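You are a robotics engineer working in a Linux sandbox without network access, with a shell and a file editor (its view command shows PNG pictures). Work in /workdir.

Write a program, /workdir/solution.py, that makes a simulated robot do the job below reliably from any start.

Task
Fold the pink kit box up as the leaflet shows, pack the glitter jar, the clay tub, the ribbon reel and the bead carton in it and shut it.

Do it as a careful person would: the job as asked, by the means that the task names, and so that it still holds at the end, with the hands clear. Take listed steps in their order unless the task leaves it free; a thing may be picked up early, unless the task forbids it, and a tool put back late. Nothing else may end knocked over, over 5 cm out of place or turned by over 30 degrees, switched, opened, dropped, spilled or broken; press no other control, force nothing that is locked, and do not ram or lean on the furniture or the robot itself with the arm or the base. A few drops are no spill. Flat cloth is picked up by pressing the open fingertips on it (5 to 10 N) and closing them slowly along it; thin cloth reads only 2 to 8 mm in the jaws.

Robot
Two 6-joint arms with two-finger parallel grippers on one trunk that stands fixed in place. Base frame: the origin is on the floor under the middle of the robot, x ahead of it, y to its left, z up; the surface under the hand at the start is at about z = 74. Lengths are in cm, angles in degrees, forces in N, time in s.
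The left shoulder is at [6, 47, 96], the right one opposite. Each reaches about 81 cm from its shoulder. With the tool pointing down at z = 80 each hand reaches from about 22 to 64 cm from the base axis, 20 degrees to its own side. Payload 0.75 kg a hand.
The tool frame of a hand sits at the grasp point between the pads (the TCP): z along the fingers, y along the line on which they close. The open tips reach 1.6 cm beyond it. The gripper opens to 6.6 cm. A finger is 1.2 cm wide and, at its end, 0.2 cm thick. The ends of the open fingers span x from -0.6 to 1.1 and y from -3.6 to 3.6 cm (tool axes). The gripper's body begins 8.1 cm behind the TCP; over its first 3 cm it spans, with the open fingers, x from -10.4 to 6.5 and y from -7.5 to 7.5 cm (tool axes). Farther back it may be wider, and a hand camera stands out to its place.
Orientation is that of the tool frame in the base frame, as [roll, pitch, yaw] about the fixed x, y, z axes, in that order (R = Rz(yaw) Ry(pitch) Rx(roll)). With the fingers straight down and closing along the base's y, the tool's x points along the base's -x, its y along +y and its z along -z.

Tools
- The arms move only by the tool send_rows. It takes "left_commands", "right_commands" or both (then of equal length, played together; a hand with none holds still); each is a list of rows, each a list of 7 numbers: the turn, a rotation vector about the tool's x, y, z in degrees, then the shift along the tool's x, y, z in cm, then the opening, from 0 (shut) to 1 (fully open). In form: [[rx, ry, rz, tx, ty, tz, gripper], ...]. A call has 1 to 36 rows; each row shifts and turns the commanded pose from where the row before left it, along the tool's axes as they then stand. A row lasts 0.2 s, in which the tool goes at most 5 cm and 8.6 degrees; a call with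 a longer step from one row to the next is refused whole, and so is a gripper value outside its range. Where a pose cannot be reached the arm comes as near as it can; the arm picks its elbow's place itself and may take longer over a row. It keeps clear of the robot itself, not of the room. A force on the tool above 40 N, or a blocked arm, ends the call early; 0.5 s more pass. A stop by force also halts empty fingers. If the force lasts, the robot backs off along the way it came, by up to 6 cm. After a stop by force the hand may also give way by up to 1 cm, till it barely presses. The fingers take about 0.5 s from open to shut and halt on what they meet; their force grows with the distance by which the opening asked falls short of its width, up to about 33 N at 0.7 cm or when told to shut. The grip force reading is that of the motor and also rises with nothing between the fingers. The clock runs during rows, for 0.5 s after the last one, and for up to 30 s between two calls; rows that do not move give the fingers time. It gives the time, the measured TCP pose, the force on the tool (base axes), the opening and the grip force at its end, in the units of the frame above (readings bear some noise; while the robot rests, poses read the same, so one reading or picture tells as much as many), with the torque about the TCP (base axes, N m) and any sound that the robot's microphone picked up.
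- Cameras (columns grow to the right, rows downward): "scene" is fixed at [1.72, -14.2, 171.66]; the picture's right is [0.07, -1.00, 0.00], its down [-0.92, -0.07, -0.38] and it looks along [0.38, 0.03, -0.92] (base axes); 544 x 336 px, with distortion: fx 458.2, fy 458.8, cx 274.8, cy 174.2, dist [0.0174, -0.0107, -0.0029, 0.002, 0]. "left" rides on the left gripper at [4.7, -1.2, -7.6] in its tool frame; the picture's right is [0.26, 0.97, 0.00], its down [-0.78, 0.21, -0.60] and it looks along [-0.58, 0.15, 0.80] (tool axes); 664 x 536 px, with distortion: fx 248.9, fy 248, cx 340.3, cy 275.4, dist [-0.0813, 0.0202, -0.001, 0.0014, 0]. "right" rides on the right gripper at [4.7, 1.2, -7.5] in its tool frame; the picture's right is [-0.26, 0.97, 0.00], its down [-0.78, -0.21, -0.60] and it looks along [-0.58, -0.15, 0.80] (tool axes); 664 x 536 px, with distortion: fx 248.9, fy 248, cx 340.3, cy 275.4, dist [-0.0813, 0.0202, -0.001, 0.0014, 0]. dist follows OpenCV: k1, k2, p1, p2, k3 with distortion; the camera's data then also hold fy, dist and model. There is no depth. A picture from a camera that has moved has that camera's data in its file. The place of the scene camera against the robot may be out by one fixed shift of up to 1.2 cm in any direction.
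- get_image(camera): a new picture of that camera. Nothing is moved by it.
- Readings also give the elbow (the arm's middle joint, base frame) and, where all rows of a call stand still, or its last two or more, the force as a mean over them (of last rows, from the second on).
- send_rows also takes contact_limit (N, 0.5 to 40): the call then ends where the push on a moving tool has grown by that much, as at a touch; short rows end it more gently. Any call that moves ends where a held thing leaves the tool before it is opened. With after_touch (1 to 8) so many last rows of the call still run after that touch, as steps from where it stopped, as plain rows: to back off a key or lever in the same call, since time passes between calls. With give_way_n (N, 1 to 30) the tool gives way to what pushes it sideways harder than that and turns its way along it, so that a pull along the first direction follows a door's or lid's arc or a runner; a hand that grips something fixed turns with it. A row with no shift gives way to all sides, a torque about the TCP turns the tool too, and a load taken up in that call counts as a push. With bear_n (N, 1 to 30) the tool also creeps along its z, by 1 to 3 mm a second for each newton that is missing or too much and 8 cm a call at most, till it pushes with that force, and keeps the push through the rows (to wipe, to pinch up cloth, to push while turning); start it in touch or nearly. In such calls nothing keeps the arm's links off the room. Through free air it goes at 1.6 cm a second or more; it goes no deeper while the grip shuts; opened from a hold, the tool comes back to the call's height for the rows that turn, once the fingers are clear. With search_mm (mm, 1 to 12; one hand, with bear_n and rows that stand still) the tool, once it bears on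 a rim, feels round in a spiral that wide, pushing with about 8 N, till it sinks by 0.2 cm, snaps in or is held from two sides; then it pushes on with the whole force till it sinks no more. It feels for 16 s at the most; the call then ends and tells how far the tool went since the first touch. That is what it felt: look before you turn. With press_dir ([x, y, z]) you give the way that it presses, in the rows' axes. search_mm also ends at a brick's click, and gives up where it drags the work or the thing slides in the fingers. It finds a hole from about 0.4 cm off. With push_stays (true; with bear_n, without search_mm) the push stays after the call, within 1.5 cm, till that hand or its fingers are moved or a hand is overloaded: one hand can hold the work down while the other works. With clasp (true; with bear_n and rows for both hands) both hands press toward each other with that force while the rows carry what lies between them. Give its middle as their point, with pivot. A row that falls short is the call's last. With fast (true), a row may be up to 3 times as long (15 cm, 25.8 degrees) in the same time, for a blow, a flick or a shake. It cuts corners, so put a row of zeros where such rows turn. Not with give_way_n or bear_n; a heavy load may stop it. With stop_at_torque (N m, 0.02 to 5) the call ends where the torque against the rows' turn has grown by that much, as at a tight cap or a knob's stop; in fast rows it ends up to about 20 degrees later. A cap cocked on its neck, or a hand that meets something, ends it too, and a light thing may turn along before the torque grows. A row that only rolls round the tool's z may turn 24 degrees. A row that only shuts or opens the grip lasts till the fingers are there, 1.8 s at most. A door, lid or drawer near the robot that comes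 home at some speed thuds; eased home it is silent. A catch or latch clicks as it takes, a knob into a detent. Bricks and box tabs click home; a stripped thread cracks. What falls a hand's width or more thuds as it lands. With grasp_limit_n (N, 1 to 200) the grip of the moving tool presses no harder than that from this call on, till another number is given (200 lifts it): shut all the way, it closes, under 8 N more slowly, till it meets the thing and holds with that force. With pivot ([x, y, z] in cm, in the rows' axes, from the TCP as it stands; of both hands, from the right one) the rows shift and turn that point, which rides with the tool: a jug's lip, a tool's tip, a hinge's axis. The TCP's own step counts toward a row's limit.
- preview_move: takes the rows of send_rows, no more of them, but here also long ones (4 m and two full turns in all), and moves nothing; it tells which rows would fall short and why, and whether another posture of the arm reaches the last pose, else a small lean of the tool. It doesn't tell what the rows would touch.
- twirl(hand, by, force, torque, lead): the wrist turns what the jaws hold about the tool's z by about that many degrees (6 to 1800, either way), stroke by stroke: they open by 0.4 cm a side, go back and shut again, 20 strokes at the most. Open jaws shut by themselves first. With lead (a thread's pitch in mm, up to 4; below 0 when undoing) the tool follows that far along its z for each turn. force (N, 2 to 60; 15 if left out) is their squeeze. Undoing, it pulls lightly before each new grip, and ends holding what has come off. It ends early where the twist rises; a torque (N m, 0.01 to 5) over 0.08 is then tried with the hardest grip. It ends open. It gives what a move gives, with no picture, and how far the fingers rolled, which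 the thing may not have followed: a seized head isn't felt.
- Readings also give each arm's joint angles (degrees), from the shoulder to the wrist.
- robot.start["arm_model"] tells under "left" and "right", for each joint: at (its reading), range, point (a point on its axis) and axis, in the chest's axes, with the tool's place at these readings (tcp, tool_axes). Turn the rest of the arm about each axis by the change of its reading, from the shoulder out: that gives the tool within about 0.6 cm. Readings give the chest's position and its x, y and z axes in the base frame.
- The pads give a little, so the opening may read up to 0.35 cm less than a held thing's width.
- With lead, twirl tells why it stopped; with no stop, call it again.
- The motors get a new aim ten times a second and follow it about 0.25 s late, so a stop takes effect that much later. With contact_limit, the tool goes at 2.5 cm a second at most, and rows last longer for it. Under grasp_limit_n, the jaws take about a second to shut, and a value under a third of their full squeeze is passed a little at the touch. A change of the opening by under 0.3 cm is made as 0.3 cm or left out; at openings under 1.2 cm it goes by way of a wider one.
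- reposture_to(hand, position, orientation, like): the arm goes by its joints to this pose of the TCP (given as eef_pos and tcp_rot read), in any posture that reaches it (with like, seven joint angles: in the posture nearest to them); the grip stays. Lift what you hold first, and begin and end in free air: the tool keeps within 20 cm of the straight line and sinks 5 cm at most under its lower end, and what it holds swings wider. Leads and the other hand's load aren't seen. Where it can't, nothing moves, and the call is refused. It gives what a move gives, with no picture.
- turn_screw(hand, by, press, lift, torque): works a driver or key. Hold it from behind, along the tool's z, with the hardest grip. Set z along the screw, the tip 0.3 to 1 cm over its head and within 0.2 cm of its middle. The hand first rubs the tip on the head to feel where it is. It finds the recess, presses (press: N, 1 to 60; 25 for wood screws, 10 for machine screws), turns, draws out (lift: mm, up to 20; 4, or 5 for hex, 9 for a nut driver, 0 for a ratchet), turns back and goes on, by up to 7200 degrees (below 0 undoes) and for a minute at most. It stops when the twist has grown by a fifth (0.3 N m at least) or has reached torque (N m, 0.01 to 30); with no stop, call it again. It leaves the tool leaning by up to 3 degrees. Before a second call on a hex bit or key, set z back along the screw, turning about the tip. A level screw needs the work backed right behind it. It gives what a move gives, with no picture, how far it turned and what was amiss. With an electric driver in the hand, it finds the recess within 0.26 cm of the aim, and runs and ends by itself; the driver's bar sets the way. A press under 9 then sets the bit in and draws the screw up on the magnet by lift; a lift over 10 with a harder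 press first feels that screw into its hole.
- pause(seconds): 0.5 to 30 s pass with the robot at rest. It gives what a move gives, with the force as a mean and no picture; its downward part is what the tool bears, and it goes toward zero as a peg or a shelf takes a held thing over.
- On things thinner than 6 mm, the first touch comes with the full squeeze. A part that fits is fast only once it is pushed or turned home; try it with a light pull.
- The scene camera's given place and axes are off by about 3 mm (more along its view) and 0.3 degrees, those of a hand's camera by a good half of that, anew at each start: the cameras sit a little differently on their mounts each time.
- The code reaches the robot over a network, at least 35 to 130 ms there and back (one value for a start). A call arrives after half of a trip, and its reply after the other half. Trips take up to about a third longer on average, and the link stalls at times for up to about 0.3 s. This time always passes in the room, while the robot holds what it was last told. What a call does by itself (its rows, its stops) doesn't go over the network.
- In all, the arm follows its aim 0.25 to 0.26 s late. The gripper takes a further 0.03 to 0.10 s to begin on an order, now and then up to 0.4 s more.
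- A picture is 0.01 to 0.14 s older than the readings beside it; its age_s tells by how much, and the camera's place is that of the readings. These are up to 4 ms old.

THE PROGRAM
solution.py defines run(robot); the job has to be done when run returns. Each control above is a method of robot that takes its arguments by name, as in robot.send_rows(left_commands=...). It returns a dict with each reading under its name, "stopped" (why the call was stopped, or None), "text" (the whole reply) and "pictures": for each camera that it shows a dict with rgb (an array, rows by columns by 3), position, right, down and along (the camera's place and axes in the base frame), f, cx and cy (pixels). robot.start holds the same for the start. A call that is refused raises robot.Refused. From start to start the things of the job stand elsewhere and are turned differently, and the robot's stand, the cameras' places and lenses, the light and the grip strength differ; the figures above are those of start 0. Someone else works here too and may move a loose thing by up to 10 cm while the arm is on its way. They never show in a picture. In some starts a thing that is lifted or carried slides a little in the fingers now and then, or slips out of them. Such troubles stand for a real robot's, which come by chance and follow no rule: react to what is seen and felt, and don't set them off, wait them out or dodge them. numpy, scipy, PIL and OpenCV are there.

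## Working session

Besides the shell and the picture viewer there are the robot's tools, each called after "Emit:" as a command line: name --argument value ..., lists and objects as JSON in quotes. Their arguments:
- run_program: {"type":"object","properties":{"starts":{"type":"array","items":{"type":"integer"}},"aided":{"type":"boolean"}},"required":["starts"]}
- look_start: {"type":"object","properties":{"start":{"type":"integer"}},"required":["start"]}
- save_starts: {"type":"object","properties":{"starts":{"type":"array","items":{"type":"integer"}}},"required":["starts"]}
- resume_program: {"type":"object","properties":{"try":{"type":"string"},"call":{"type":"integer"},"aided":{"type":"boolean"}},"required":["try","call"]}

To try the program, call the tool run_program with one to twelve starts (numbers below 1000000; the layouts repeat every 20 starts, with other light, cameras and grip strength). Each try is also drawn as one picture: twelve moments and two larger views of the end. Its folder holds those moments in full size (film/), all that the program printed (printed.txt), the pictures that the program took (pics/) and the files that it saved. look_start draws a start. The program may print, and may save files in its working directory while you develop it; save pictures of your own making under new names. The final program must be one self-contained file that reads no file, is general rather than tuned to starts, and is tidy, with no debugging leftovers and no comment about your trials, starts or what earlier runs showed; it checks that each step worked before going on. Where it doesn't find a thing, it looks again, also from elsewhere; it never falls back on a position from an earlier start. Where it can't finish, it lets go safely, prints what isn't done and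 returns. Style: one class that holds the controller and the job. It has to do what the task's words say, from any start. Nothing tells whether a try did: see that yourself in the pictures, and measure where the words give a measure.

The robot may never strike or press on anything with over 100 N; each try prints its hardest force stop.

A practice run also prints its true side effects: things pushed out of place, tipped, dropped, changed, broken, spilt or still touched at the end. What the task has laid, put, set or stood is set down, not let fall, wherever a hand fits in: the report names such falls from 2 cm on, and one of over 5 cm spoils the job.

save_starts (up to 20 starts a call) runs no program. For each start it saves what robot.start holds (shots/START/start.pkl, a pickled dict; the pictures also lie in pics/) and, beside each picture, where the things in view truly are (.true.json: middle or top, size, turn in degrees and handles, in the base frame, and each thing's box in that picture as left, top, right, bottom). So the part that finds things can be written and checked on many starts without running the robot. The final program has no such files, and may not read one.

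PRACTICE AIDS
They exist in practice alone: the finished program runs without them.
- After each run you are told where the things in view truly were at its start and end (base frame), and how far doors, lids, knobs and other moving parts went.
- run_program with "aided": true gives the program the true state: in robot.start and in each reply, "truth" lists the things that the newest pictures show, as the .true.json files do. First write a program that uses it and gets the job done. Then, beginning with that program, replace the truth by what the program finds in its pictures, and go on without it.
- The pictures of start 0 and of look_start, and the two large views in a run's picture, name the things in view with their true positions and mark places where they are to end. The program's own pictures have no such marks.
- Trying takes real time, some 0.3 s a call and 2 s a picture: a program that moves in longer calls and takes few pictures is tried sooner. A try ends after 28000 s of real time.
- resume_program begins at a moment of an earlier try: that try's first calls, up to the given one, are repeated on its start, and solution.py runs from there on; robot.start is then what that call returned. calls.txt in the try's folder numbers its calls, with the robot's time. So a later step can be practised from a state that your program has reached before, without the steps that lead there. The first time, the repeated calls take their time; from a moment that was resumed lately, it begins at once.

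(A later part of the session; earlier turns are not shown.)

```bash
cd /workdir && ls && cat src/ctl.py
```

```text
__pycache__
dry.py
e.py
e1.py
e2.py
ex.py
ex_old.py
geo.py
kin.py
lg
lib0.py
mk
mont.py
off.py
pics
runs
sh
shots
solution.py
src
start0
t1.py
t2.py
t3.py
t4.py
t5.py
tr.py
v
import cv2
import numpy as np

HANDS = ("left", "right")
JOINTS = [0, 1, 3, 4, 5, 6]
TABLE = 74.0
TIP = 1.6            # finger ends beyond the TCP
SPAN = 6.6           # full opening
STIFFNESS = np.array([0.9, 5.2, 4.4, 0.25, 0.85, 0.2])   # N m per degree
UP = np.array([0.0, 0.0, 1.0])


# The blank, flat, about the middle of its base: x across it, y toward the front wall, z = 0 inside the card.
HALF = 0.15          # half the card's thickness
CREASES = {          # panel: parent, a point of its crease, the way it points when flat, its length
    "side+": ("base", (8.65, 0), (1, 0), 4.51), "side-": ("base", (-8.65, 0), (-1, 0), 4.51),
    "front ear+": ("side+", (10.96, 7.35), (0, 1), 5.96), "front ear-": ("side-", (-10.96, 7.35), (0, 1), 5.96),
    "back ear+": ("side+", (10.96, -7.35), (0, -1), 5.18), "back ear-": ("side-", (-10.96, -7.35), (0, -1), 5.18),
    "front": ("base", (0, 7.65), (0, 1), 4.51), "top": ("front", (0, 12.16), (0, 1), 0.69),
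    "inner": ("top", (0, 12.85), (0, 1), 4.4), "back": ("base", (0, -7.65), (0, -1), 4.49),
    "lid": ("back", (0, -12.14), (0, -1), 14.26), "flap": ("lid", (0, -26.4), (0, -1), 3.72),
    "wing+": ("lid", (8.2, -20.5), (1, 0), 3.7), "wing-": ("lid", (-8.2, -20.5), (-1, 0), 3.7)}


def vec(*values):
    return np.array(values, float)


def unit(v):
    v = np.asarray(v, float)
    return v / np.linalg.norm(v)


def turn(v):
    """Rotation matrix of a rotation vector in degrees."""
    return cv2.Rodrigues(np.radians(np.asarray(v, float)))[0]


def turn_of(matrix):
    """Rotation vector, in degrees, of a rotation matrix."""
    skew = vec(matrix[2, 1] - matrix[1, 2], matrix[0, 2] - matrix[2, 0], matrix[1, 0] - matrix[0, 1]) / 2
    sine, cosine = np.linalg.norm(skew), (np.trace(matrix) - 1) / 2
    if sine < 1e-4:
        return np.degrees(skew if cosine > 0 else cv2.Rodrigues(matrix)[0].ravel())
    return np.degrees(np.arctan2(sine, cosine)) * skew / sine


def from_rpy(angles):
    return turn([0, 0, angles[2]]) @ turn([0, angles[1], 0]) @ turn([angles[0], 0, 0])


def nearest_rotation(matrix):
    u, _, v = np.linalg.svd(matrix)
    return u @ v


def tool_axes(along, closing):
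    z = unit(along)
    y = unit(np.asarray(closing, float) - z * np.dot(closing, z))
    return np.c_[np.cross(y, z), y, z]


DOWN = tool_axes([0, 0, -1], [0, 1, 0])


class Unfinished(Exception):
    """A step of the job could not be done."""


class Job:
    def __init__(self, robot):
        self.robot = robot
        self.reading = robot.start
        self.model, self.command, self.aim, self.grip = {}, {}, {}, {}
        self.offset, self.lag, self.lean, self.push = {}, {}, {}, {}
        chest = np.array(robot.start["chest position"], float)
        for hand in HANDS:
            m = robot.start["arm_model"][hand]
            self.model[hand] = dict(
                at=np.array(m["at"])[JOINTS], range=np.array(m["range"])[JOINTS],
                point=np.array(m["point"])[JOINTS] + chest, axis=[unit(m["axis"][j]) for j in JOINTS],
                tcp=np.array(m["tcp"]) + chest, axes=nearest_rotation(np.array(m["tool_axes"]).T))
            self.offset[hand] = np.zeros(6)
            self.lag[hand] = np.array([[-0.1, -1.0, -0.45, -0.25, -0.3, -0.2], [0.1, 0.4, 0.5, 0.25, 0.3, 0.2]])
            self.lean[hand] = np.zeros(6)
            self.push[hand] = np.zeros(3)
            self.grip[hand] = min(SPAN, self.reading[hand + "_width"])
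            self.command[hand] = self.read_pose(hand)
            self.aim[hand] = self.pose(hand)
        self.origin, self.axes = np.zeros(3), np.eye(3)
        self.angle = dict.fromkeys(CREASES, 0.0)

    # ---------------------------------------------------------------- kinematics

    def forward(self, hand, q, jacobian=False):
        m = self.model[hand]
        rot, shift, axes, points = np.eye(3), np.zeros(3), [], []
        for axis, point, angle in zip(m["axis"], m["point"], q - m["at"]):
            axes.append(rot @ axis)
            points.append(rot @ point + shift)
            step = turn(axis * angle)
            shift = shift + rot @ (point - step @ point)
            rot = rot @ step
        pos = rot @ m["tcp"] + shift
        if not jacobian:
            return pos, rot @ m["axes"]
        axes = np.array(axes)
        return pos, rot @ m["axes"], np.r_[np.radians(np.cross(axes, pos - np.array(points)).T), axes.T]

    def inverse(self, hand, pos, rot, q):
        """Joint angles near q for a TCP pose, and how far they miss it."""
        for _ in range(40):
            p, r, jac = self.forward(hand, q, True)
            miss = np.r_[pos - p, turn_of(rot @ r.T)]
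            if abs(miss).max() < 1e-3:
                break
            step = np.linalg.solve(jac.T @ jac + 1e-5 * np.eye(6), jac.T @ miss)
            q = q + step * min(1.0, 15 / abs(step).max())
        return q, abs(miss).max()

    def posture(self, hand, pos, rot):
        """The arm's usual joint angles for a TCP pose; None where it cannot be reached."""
        model = self.model[hand]
        reach = pos - 19.5 * rot[:, 2] - model["point"][1]
        here = self.joints(hand)
        away = self.forward(hand, here)
        away = away[0] - 19.5 * away[1][:, 2] - model["point"][1]
        q = vec(here[0] + np.degrees(np.arctan2(reach[1], reach[0]) - np.arctan2(away[1], away[0])), 25, 75, 0, 70, 0)
        q[5] = turn_of(self.forward(hand, q)[1].T @ rot)[2]
        q, miss = self.inverse(hand, pos, rot, q)
        q = (q + 180) % 360 - 180
        return q if miss < 0.05 and self.margin(hand, q) > 1 else None

    def margin(self, hand, q):
        """How far the nearest joint is from its end."""
        limits, motor = self.model[hand]["range"], q - self.offset[hand]
        return min((motor - limits[:, 0]).min(), (limits[:, 1] - motor).min())

    def ease(self, hand, stops):
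        """The least margin of the joints along a path; below zero where it cannot be followed."""
        q = self.posture(hand, *stops[0][:2])
        if q is None:
            return -1.0
        least = 30.0
        for pos, rot, *_ in stops:
            q, miss = self.inverse(hand, pos, rot, q)
            least = min(least, self.margin(hand, q) - 1 if miss < 0.05 else -1.0)
        return least

    def read_pose(self, hand):
        return np.array(self.reading[hand + "_eef_pos"], float), from_rpy(self.reading[hand + "_tcp_rot"])

    def joints(self, hand):
        """Motor angles, refined by the finer reading of the pose."""
        return self.inverse(hand, *self.read_pose(hand), np.array(self.reading[hand + "_joint angles"], float)[JOINTS])[0]

    def pose(self, hand):
        """Where the TCP truly is."""
        return self.forward(hand, self.joints(hand) + self.offset[hand])

    def force(self, hand):
        return np.array(self.reading[hand + "_contact_force"], float)

    def width(self, hand):
        return self.reading[hand + "_width"]

    # ---------------------------------------------------------------- motion

    def interpolate(self, hand, stops, step, swing):
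        """Poses, row by row, through stops given as (position, axes, opening, push)."""
        (p0, r0), g0, f0 = self.aim[hand], self.grip[hand], self.push[hand]
        track = []
        for stop in stops:
            p1, r1, g1, f1 = (list(stop) + [None] * 3)[:4]
            p1 = p0 if p1 is None else np.asarray(p1, float)
            r1 = r0 if r1 is None else r1
            g1 = g0 if g1 is None else g1
            f1 = np.zeros(3) if f1 is None else np.asarray(f1, float)
            spin = turn_of(r0.T @ r1)
            count = int(max(1, np.ceil(np.linalg.norm(p1 - p0) / step - 1e-6), np.ceil(np.linalg.norm(spin) / swing - 1e-6)))
            for s in np.arange(1, count + 1) / count:
                track.append((p0 + s * (p1 - p0), r0 @ turn(s * spin), g0 + s * (g1 - g0), f0 + s * (f1 - f0)))
            p0, r0, g0, f0 = p1, r1, g1, f1
        return track

    def rows_for(self, hand, track):
        """Rows that make the true tool follow a track despite joint offsets and friction."""
        last = self.joints(hand) + self.offset[hand]
        lean, lag, (p0, r0) = self.lean[hand], self.lag[hand], self.command[hand]
        limits, rows, states = self.model[hand]["range"], [], []
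        for pos, rot, opening, push in track:
            q, miss = self.inverse(hand, pos, rot, last)
            motor = q - self.offset[hand]
            if miss > 0.05 or (motor < limits[:, 0] + 1).any() or (motor > limits[:, 1] - 1).any():
                raise Unfinished(f"the {hand} hand cannot reach {np.round(pos, 1)} {np.round(motor)}")
            lean = np.clip(lean + (q - last) / 0.12, -1, 1)
            last = q
            motor = motor + lag.mean(0) + lean * (lag[1] - lag[0]) / 2
            if push.any():
                jac = self.forward(hand, q, True)[2]
                lever = np.degrees(jac[:3]) + np.cross(jac[3:].T, TIP * rot[:, 2]).T
                motor = motor + lever.T @ push / 100 / STIFFNESS
            p1, r1 = self.forward(hand, motor)
            spin = turn_of(r0.T @ r1)
            count = int(max(1, np.ceil(np.linalg.norm(p1 - p0) / 4.9), np.ceil(np.linalg.norm(spin) / 8.5)))
            for k in range(count):
                shift = (r0 @ turn(spin * k / count)).T @ (p1 - p0) / count
                rows.append([float(x) for x in (*spin / count, *shift, np.clip(opening / SPAN, 0, 1))])
                states.append(((p0 + (p1 - p0) * (k + 1) / count, r0 @ turn(spin * (k + 1) / count)),
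                               (pos, rot), opening, push, lean, motor))
            p0, r0 = p1, r1
        return rows, states

    def play(self, paths, step=3.0, swing=7.0, free=True, **options):
        """Run paths of one hand or both; False if the robot stopped on the way."""
        plans = {h: self.rows_for(h, self.interpolate(h, stops, step, swing)) for h, stops in paths.items()}
        length = max(len(rows) for rows, _ in plans.values())
        before = {h: self.joints(h) for h in plans}
        for rows, states in plans.values():
            while len(rows) < length:
                rows.append([0.0] * 6 + rows[-1][6:])
                states.append(states[-1])
        for first in range(0, length, 36):
            self.reading = self.robot.send_rows(
                **{h + "_commands": rows[first:first + 36] for h, (rows, _) in plans.items()}, **options)
            short = "out of reach" in self.reading["text"] or "fell short" in self.reading["text"]
            for h, (_, states) in plans.items():
                self.command[h], self.aim[h], self.grip[h], self.push[h], self.lean[h], _ = states[min(first + 36, length) - 1]
            self.note_move(plans)
            if self.reading["stopped"] or short:
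                for h in plans:
                    self.command[h], self.aim[h], self.push[h] = self.read_pose(h), self.pose(h), np.zeros(3)
                return False
        if free:
            for h, (_, states) in plans.items():
                now = self.joints(h)
                for j in np.flatnonzero((abs(self.lean[h]) == 1) & (abs(now - before[h]) > 0.1)):
                    side = int(self.lean[h][j] > 0)
                    change = states[-1][5][j] - now[j] - self.lag[h][side, j]
                    self.lag[h][side, j] += 0.8 * change
                    self.lag[h][1 - side, j] += 0.4 * change
        return True

    def move(self, hand, pos=None, rot=None, opening=None, push=None, **options):
        return self.play({hand: [(pos, rot, opening, push)]}, **options)

    def route(self, hand, pos, rot, opening=None, height=9.0):
        """Stops that lead up to a height over the table, across, and down to a pose."""
        target = self.posture(hand, pos, rot)
        if target is None:
            raise Unfinished(f"the {hand} hand cannot reach {np.round(pos, 1)}")
        (p0, r0), q0 = self.aim[hand], self.joints(hand) + self.offset[hand]
        start, end = (vec(*p[:2], max(p[2], TABLE + TIP + height)) for p in (p0, pos))
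        stops = [(start, r0)] if start[2] > p0[2] else []
        count = int(max(np.linalg.norm(end - start) / 4.0, abs(target - q0).max() / 7.5)) + 1
        for s in np.arange(1, count + 1) / count:
            stops.append((start + s * (end - start), self.forward(hand, q0 + s * (target - q0))[1], opening))
        return stops + ([(pos, rot, opening)] if end[2] > pos[2] else [])

    def travel(self, hand, pos, rot, opening=None, height=9.0):
        return self.play({hand: self.route(hand, pos, rot, opening, height)}, step=4.2, swing=8.2)

    def settle(self, hand, within=0.1):
        """Repeat the last aim till the tool is there."""
        for _ in range(3):
            if np.linalg.norm(self.pose(hand)[0] - self.aim[hand][0]) < within:
                return
            self.move(hand)

    # ---------------------------------------------------------------- the box as a chain of panels

    def frame(self, panel, angles=None):
        """Rotation and shift that take a panel from the flat blank to where it is."""
        if panel == "base":
            return self.axes, self.origin
        parent, point, out, _ = CREASES[panel]
        rot, shift = self.frame(parent, angles)
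        point, step = vec(*point, 0), turn(np.cross(vec(*out, 0), UP) * {**self.angle, **(angles or {})}[panel])
        return rot @ step, shift + rot @ (point - step @ point)

    def spot(self, panel, x, y, z=0.0, angles=None):
        rot, shift = self.frame(panel, angles)
        return rot @ vec(x, y, z) + shift

    def crease(self, panel, along=0.0):
        """A point of a panel's crease, the way the flat panel points, and the way it folds."""
        parent, point, out, _ = CREASES[panel]
        rot, shift = self.frame(parent)
        point = vec(*point, 0) + along * vec(abs(out[1]), abs(out[0]), 0)
        return rot @ point + shift, rot @ vec(*out, 0), rot[:, 2]

    def note_move(self, plans):
        pass
```

```bash
cd /workdir && cat src/dev.py && cat ex.py && cat e.py && cat mk lg sh dry.py off.py
```

```text
import pickle, os, copy, glob
np.set_printoptions(precision=2,suppress=True,linewidth=200)
LOG=open('log.txt','w',buffering=1)
def say(*a): print(*a,file=LOG)
SHORT={'left side':'LS','right side':'RS','left front ear':'LFE','right front ear':'RFE','left back ear':'LBE','right back ear':'RBE','front wall':'FW','wall top':'WT','inner wall':'IW','back wall':'BW','lid':'LID','left lid wing':'LW','right lid wing':'RW','lid flap':'FL'}
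NAMES={'left side':'side+','right side':'side-','left front ear':'front ear+','right front ear':'front ear-','left back ear':'back ear+','right back ear':'back ear-','front wall':'front','wall top':'top','inner wall':'inner','back wall':'back','lid':'lid','left lid wing':'wing+','right lid wing':'wing-','lid flap':'flap'}
class Dev(Job):
    def __init__(s,robot):
        s.T={}; s.shots=[]; s.moves=[]; s.states={}; s.n=0; s.quiet=False
        super().__init__(robot); s.see(robot.start)
    def see(s,r):
        s.fresh=set()
        for t in r.get('truth',[]):
            n=t['name'].replace('pink kit box ',''); s.T[n]=t; s.fresh.add(n)
    def angles(s):
        b=s.T.get('pink kit box',{})
        return ' '.join(f"{SHORT[n]}={t['now']:.0f}"+('' if n in s.fresh else '?') for n,t in s.T.items() if 'now' in t and abs(t['now'])>0.5)+f" | box {b.get('centre')} yaw {(b.get('yaw',0)+360)%360-180} tilt {b.get('tilt')}"
    def note_move(s,plans):
        s.n+=1; L=s.reading; s.see(L)
        extra=[l for l in L['text'].split('\n') if not l.startswith(('left_','right_','chest','clock','left joints','right joints','stops so'))]
        for h in plans:
            p,R=s.pose(h); a=s.aim[h]
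            s.moves.append((h,s.command[h],s.aim[h],s.push[h],{k:v for k,v in L.items() if k not in('pictures','truth')}))
            say(f'#{s.n} t={L["clock"]}',h[0],'at',p,'err',p-a[0],np.round(turn_of(R@a[1].T),1),'F',L[h+'_contact_force'],'w',L[h+'_width'],L[h+'_finger_force'],extra or '')
        s.keep()
        if L.get('truth') and not s.quiet: say('      ',s.angles())
    def pic(s,cam,tag=''):
        s.n+=1; r=s.robot.get_image(camera=cam); s.see(r); p=r['pictures'][cam]
        cv2.imwrite(f'p_{tag}_{cam}.png',p['rgb'][:,:,::-1])
        s.shots.append((tag,cam,p,{k:v for k,v in s.reading.items() if k not in('pictures','text','truth')},r.get('truth')))
        s.keep(); say(f'#{s.n} PIC',cam,tag,s.angles()); return p
    def true_box(s):
        b=s.T['pink kit box']; return vec(*b['centre'][:2],74.),turn([0,0,b['yaw']+180])
    def sync(s):
        o,B=s.true_box(); s.origin,s.axes=o+UP*HALF,B
        for n,k in NAMES.items():
            if n in s.T: s.angle[k]=s.T[n]['now']
    def keep(s):
        s.states[s.n]=copy.deepcopy({k:v for k,v in s.__dict__.items() if k not in('robot','reading','shots','moves','states')})
    def restore(s,run,n):
        s.__dict__.update(pickle.load(open(glob.glob(f'/workdir/runs/{run}*/states.pkl')[0],'rb'))[n])
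    def save(s):
        pickle.dump(s.states,open('states.pkl','wb'))
        pickle.dump(s.shots,open('shots.pkl','wb')); pickle.dump((s.robot.start['arm_model'],s.moves),open('moves.pkl','wb'))
    def cal4(s):
        s.offset={'right':vec(0.39,0.18,-0.43,-1.18,0.49,0.86),'left':vec(-0.22,-0.7,0.46,1.26,-0.36,-0.7)}
        for h in HANDS: s.aim[h]=s.pose(h)
def run(robot):
    c=Work(robot)
    try: exp(c)
    finally: c.save()
def cs(a): return np.cos(np.radians(a)), np.sin(np.radians(a))
class Work(Dev):
    def look(c,tag=''):
        c.sync(); say('LOOK',tag,c.angles())
    def pause(c,t):
        c.reading=c.robot.pause(seconds=t); c.note_move({'right':0})
    def straddle(c,panel,along,flip):
        H,u,n=c.crease(panel,along); ax=np.cross(u,n); R0=tool_axes(-n,u*flip)
        def at(x,z,lean,w,ask=None,push=0):
            R=turn(ax*lean)@R0
            return H+u*x+n*z+R@vec(0,flip*w/2,-TIP),R,w if ask is None else ask,-n*push
        return at
    def best(c,h,make,options=(1,-1)):
        q0=c.joints(h); res=[]
        for o in options:
            path=make(o); e=c.ease(h,path)
            if e>0: res.append((min(e,15)-abs(c.posture(h,*path[0][:2])-q0).max()/60,o))
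            say('   option',o,round(e,1))
        if not res: raise Unfinished('no way')
        return max(res,key=lambda r:r[0])[1]
    def slide(c,h,vecs):
        p,R=c.aim[h]; c.move(h,p+vecs,R,free=False)
    def drag(c,x,y,yaw=0):
        h='right'; c.look(); at=c.spot('base',0,-3,HALF); R=tool_axes(-UP,-c.axes[:,0])
        c.travel(h,at+UP*(TIP+3),R,6.); c.move(h,at+UP*(TIP+.5),step=1.5); P=-UP*12
        c.move(h,at+UP*TIP,push=P,free=False)
        B=turn([0,0,yaw]); c.move(h,vec(x,y,TABLE+2*HALF+TIP)+B@vec(0,-3,0),tool_axes(-UP,-B[:,0]),push=P,free=False,step=1,swing=3)
        c.slide(h,UP*4); c.look('dragged')
    def start_side(c,s,along,top=44,hold=3,lim=22,w=4.0,dx=0,dt=0,only=False):
        h='right'; panel='side'+s
        f=c.best(h,lambda f:[c.straddle(panel,along,f)(-.65,3,-3,5.9),c.straddle(panel,along,f)(.3,0,top,4)])
        at=c.straddle(panel,along,f); H,u,n=c.crease(panel,along)
        def out(x,z,lean,w,ask=None,push=0,inward=0):
            lean+=dt; p,R,ask,F=at(x-w*cs(lean)[0],z-w*cs(lean)[1],lean,w,ask,push); return p,R,ask,F-u*inward
        tip=lambda:(c.pose(h)[0]+c.pose(h)[1]@vec(0,f*c.width(h)/2,TIP)-H)@u
        def rep(t):
            p,R=c.pose(h); ww=c.width(h); c.sync(); H,u,n=c.crease(panel,along)
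            a=p+R@vec(0,f*ww/2,TIP)-H; b=p+R@vec(0,-f*ww/2,TIP)-H
            say(f'TRIAL   {t}: got {c.angle[panel]:.1f} outer {a@u:.2f} {a[2]+HALF:.2f} inner {b@u:.2f} {b[2]+HALF:.2f} w {ww} N {c.reading[h+"_finger_force"]} F {c.force(h)}')
        x=4.95+dx
        c.travel(h,*out(x,2,-3,5.6)[:3],height=2); c.move(h,*out(x,.4,-3,5.6),step=1)
        c.move(h,*out(x,-HALF,-2.6,5.6,push=8),free=False); rep('down'); x=tip()
        c.move(h,*out(x,-HALF,-3,4.9,4.3,push=8),free=False,grasp_limit_n=5); rep('drawn'); x=tip()
        c.move(h,*out(x,-HALF,-7,c.width(h),c.width(h),push=5,inward=1.5),free=False); rep('tilted')
        c.move(h,*out(x,-HALF,-7,w,push=5,inward=1.5),free=False,grasp_limit_n=lim); rep('set'); x=tip()
        c.move(h,*out(x,-HALF,.7,w,push=12,inward=2),free=False,swing=3); rep('level'); x=tip()
        c.move(h,*out(x,-HALF,.7,3.9,3.1,push=12),free=False); rep('squeezed')
        if only:
            c.move(h,*out(x,-HALF,0,4.,4.2),free=False); c.move(h,*out(x,1.5,0,4.2),free=False); c.look(); return
        x0=tip()-4.0
        on=lambda a,ask=3.1,push=10,up=0:at(x0+.3*cs(a)[1],-HALF+up+.3*cs(a)[1],a,4.,ask,push)
        for a in range(11,top+1,11):
            c.move(h,*on(a),free=False,swing=4); rep(a)
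        if hold: c.pause(hold)
        c.move(h,*on(top*.45,push=2),free=False)
        c.play({h:[on(top*.45,5.0,0,.2),on(top*.45,5,0,1),on(8,5.,0,4)]},free=False)
        c.look('started')
    def fold_path(c,panel,along,flip,top,press,most=38):
        at=c.straddle(panel,along,flip); L=CREASES[panel][3]; a0=c.angle[panel]
        edge=lambda a:vec(L*cs(a)[0]+HALF*cs(a)[1],L*cs(a)[1]-HALF*cs(a)[0])
        d=min(6.05-edge(a0)[0],4.); inner=vec(-d,HALF); hook=edge(a0)[1]+HALF; path=[]; free=None; lean=-3
        for a in list(np.arange(a0,top-3,6.))+[top]:
            e=edge(a)-inner
            if free is None and a-lean>58: free=(a,lean)
            if free is None: lean=np.degrees(np.arctan2(e[1],e[0])-np.arcsin(min(1,hook/np.linalg.norm(e))))
            else: lean=np.interp(a,[free[0],max(free[0]+1,115)],[free[1],32])
            if lean>most or (a>112 and d<3): break
            if a-90<lean-4.5: w=e@cs(lean)-0.08*(e@cs(lean+90))
            else:
                nrm=vec(cs(a)[1],-cs(a)[0]); w=(HALF-inner@nrm)/(vec(*cs(lean))@nrm)
            path.append(at(-d,HALF,lean,w,w-np.interp(a,[20,60],[.5,.15]),press)); got=a
        return at,d,path,got
    def fold(c,h,panel,along,top,press=16,lim=12,hold=10):
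        flip=c.best(h,lambda f:c.fold_path(panel,along,f,top,press)[2])
        at,d,path,got=c.fold_path(panel,along,flip,top,press); say('TRIAL fold from',c.angle[panel],'to',got,'d',d)
        c.travel(h,*at(-d,5.5,-3,6.6)[:3]); c.move(h,*at(-d,.7,-3,6.6),step=1.2)
        c.move(h,*at(-d,HALF,-3,6.6,push=press),free=False,step=.3)
        c.play({h:path[:1]},free=False,grasp_limit_n=lim,step=.1)
        for k in range(1,len(path),4): c.play({h:path[k:k+4]},free=False)
        c.pause(hold if got==top else 3)
        back=path[::-1][:int(len(path)*.6):2]
        c.play({h:[(p,R,w+.3,f*.6) for p,R,w,f in back]+[at(-d,HALF,10,6.5,push=3),at(-d,1,8,6.5),at(-d,5.5,3,6.5)]},free=False)
        c.look('folded'); return got==top
    def clamp_wall(c,h,panel,along,depth=2.6,lean=0):
        c.look(); L=CREASES[panel][3]; H,u,n=c.crease(panel,along); co,si=cs(c.angle[panel]); d=u*co+n*si; nr=np.cross(np.cross(u,n),d)
        z=turn(nr*lean)@-d; tip=H+d*(L-depth)
        f=c.best(h,lambda f:[(tip-z*TIP,tool_axes(z,nr*f))]); R=tool_axes(z,nr*f)
        c.travel(h,tip-z*TIP+d*(depth+1.5),R,3.); c.move(h,tip-z*TIP,step=1.5); c.move(h,opening=0,grasp_limit_n=20)
        say('clamped',c.width(h))
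    def place(c,x,y,yaw,panel='side+'):
        h='right'; c.clamp_wall(h,panel,-4); c.sync(); p,R=c.pose(h); B=turn([0,0,yaw])@c.axes.T
        c.move(h,vec(x,y,c.origin[2])+B@(p-c.origin),B@R,step=1.5,swing=4); c.settle(h)
        c.move(h,opening=2.5); c.slide(h,UP*5); c.look('placed')
def exp(c):
    c.cal4(); c.move('left',[30,25,95],DOWN); c.move('right',[25,-48,100],DOWN); c.pic('scene','s'); c.look()
    for w,dx,dt,al in ((4.0,0,0,-8.8),(3.9,.25,0,-9.5),(4.1,-.25,0,-8.8),(4.0,0,.7,-9.5),(4.0,0,-.7,-8.8),(3.8,0,0,-9)):
        say('TRIAL',w,dx,dt); c.start_side('+',al,w=w,dx=dx,dt=dt,only=True)
#!/bin/bash
cd /workdir; cat src/ctl.py src/dev.py ex.py ${1:-e.py} > solution.py; python3 -m py_compile solution.py
#!/bin/bash
d=$(ls -d /workdir/runs/${1}* | tail -1)
python3 - "$d" "${2:-0}" "${3:-100000}" <<'P'
import sys,re
L=open(sys.argv[1]+'/log.txt').read().split('\n'); out=[]
for l in L:
    if l.startswith('    ') and out: out[-1]+=' ||'+l.strip()
    else: out.append(l)
n=0
for l in out:
    m=re.match(r'#(\d+)',l)
    if m: n=int(m.group(1))
    if int(sys.argv[2])<=n<=int(sys.argv[3]): print(re.sub(r'\[ ','[',re.sub(r' +',' ',l)).replace(', ',' ')[:260])
P
#!/usr/bin/env python3
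import sys,glob,os
sys.path.insert(0,'/workdir')
from mont import mont
# sh RUN cols scale tags...
d=sorted(glob.glob(f'/workdir/runs/{sys.argv[1]}*'))[-1]
fs=sorted(glob.glob(d+'/p_*.png'),key=os.path.getmtime)
if sys.argv[4:]: fs=[f for t in sys.argv[4:] for f in sorted(glob.glob(f'{d}/p_{t}*.png'),key=os.path.getmtime)]
import cv2
ims=[]
for f in fs:
    im=cv2.imread(f)
    if 'scene' not in f: im=im[::-1,::-1].copy()
    cv2.putText(im,f.split('/')[-1][2:-4],(5,24),0,.8,(0,255,255),2); ims.append(im)
mont(ims,'/workdir/v/a.png',int(sys.argv[2]),float(sys.argv[3]))
import pickle,sys,os,copy,numpy as np
os.makedirs('/tmp/dry',exist_ok=True)
src=open('/workdir/solution.py').read(); start=pickle.load(open(f'/workdir/shots/{sys.argv[1]}/start.pkl','rb'))
sys.path.insert(0,'/workdir'); import tr
T=tr.things(int(sys.argv[1])); os.chdir('/tmp/dry'); G={}; exec(compile(src,'/workdir/solution.py','exec'),G)
from scipy.spatial.transform import Rotation as Rot
for n in G['SHORT']:
    T['pink kit box '+n]=dict(name='pink kit box '+n,now=float(sys.argv[2]) if sys.argv[2:] else 30.)
class Refused(Exception): pass
class R:
    Refused=Refused
    def __init__(s):
        s.start=start; start['truth']=list(T.values()); s.r=dict(start); s.J=G['Job'](s); s.q={h:s.J.joints(h) for h in ('left','right')}; s.r['stopped']=None; s.r['text']=''
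    def send_rows(s,**k):
        s.r=dict(s.r); n=0
        for h in ('left','right'):
            if h+'_commands' not in k: continue
            p=np.array(s.r[h+'_eef_pos'],float); M=G['from_rpy'](s.r[h+'_tcp_rot']); n=len(k[h+'_commands'])
            for row in k[h+'_commands']:
                p=p+M@np.array(row[3:6]); M=M@G['turn'](row[:3]); s.q[h]=s.J.inverse(h,p,M,s.q[h])[0]
            s.r[h+'_eef_pos']=p; s.r[h+'_tcp_rot']=Rot.from_matrix(M).as_euler('xyz',degrees=True); s.r[h+'_width']=row[6]*6.6
            s.r[h+'_joint angles']=np.insert(s.q[h],2,0)
        s.r['clock']+=n*.2+.5
        return s.r
    def get_image(s,camera): return s.r
    def pause(s,seconds): return s.r
G['run'](R()); print('dry ok')
import pickle,sys,os,numpy as np
def load(start=4):
    src=open('/workdir/solution.py').read(); st=pickle.load(open(f'/workdir/shots/{start}/start.pkl','rb'))
    cwd=os.getcwd(); os.makedirs('/tmp/dry',exist_ok=True); os.chdir('/tmp/dry'); G={}; exec(compile(src,'/workdir/solution.py','exec'),G); os.chdir(cwd)
    class R: pass
    r=R(); r.start=st
    c=G['Work' if 'Work' in G else 'Job'](r); return c,G
def qs(c,h,path):
    q=c.posture(h,*path[0][:2])
    if q is None: return None
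    out=[]
    for p in path:
        q,m=c.inverse(h,p[0],p[1],q); out.append(np.r_[q,m])
    return np.array(out)
```

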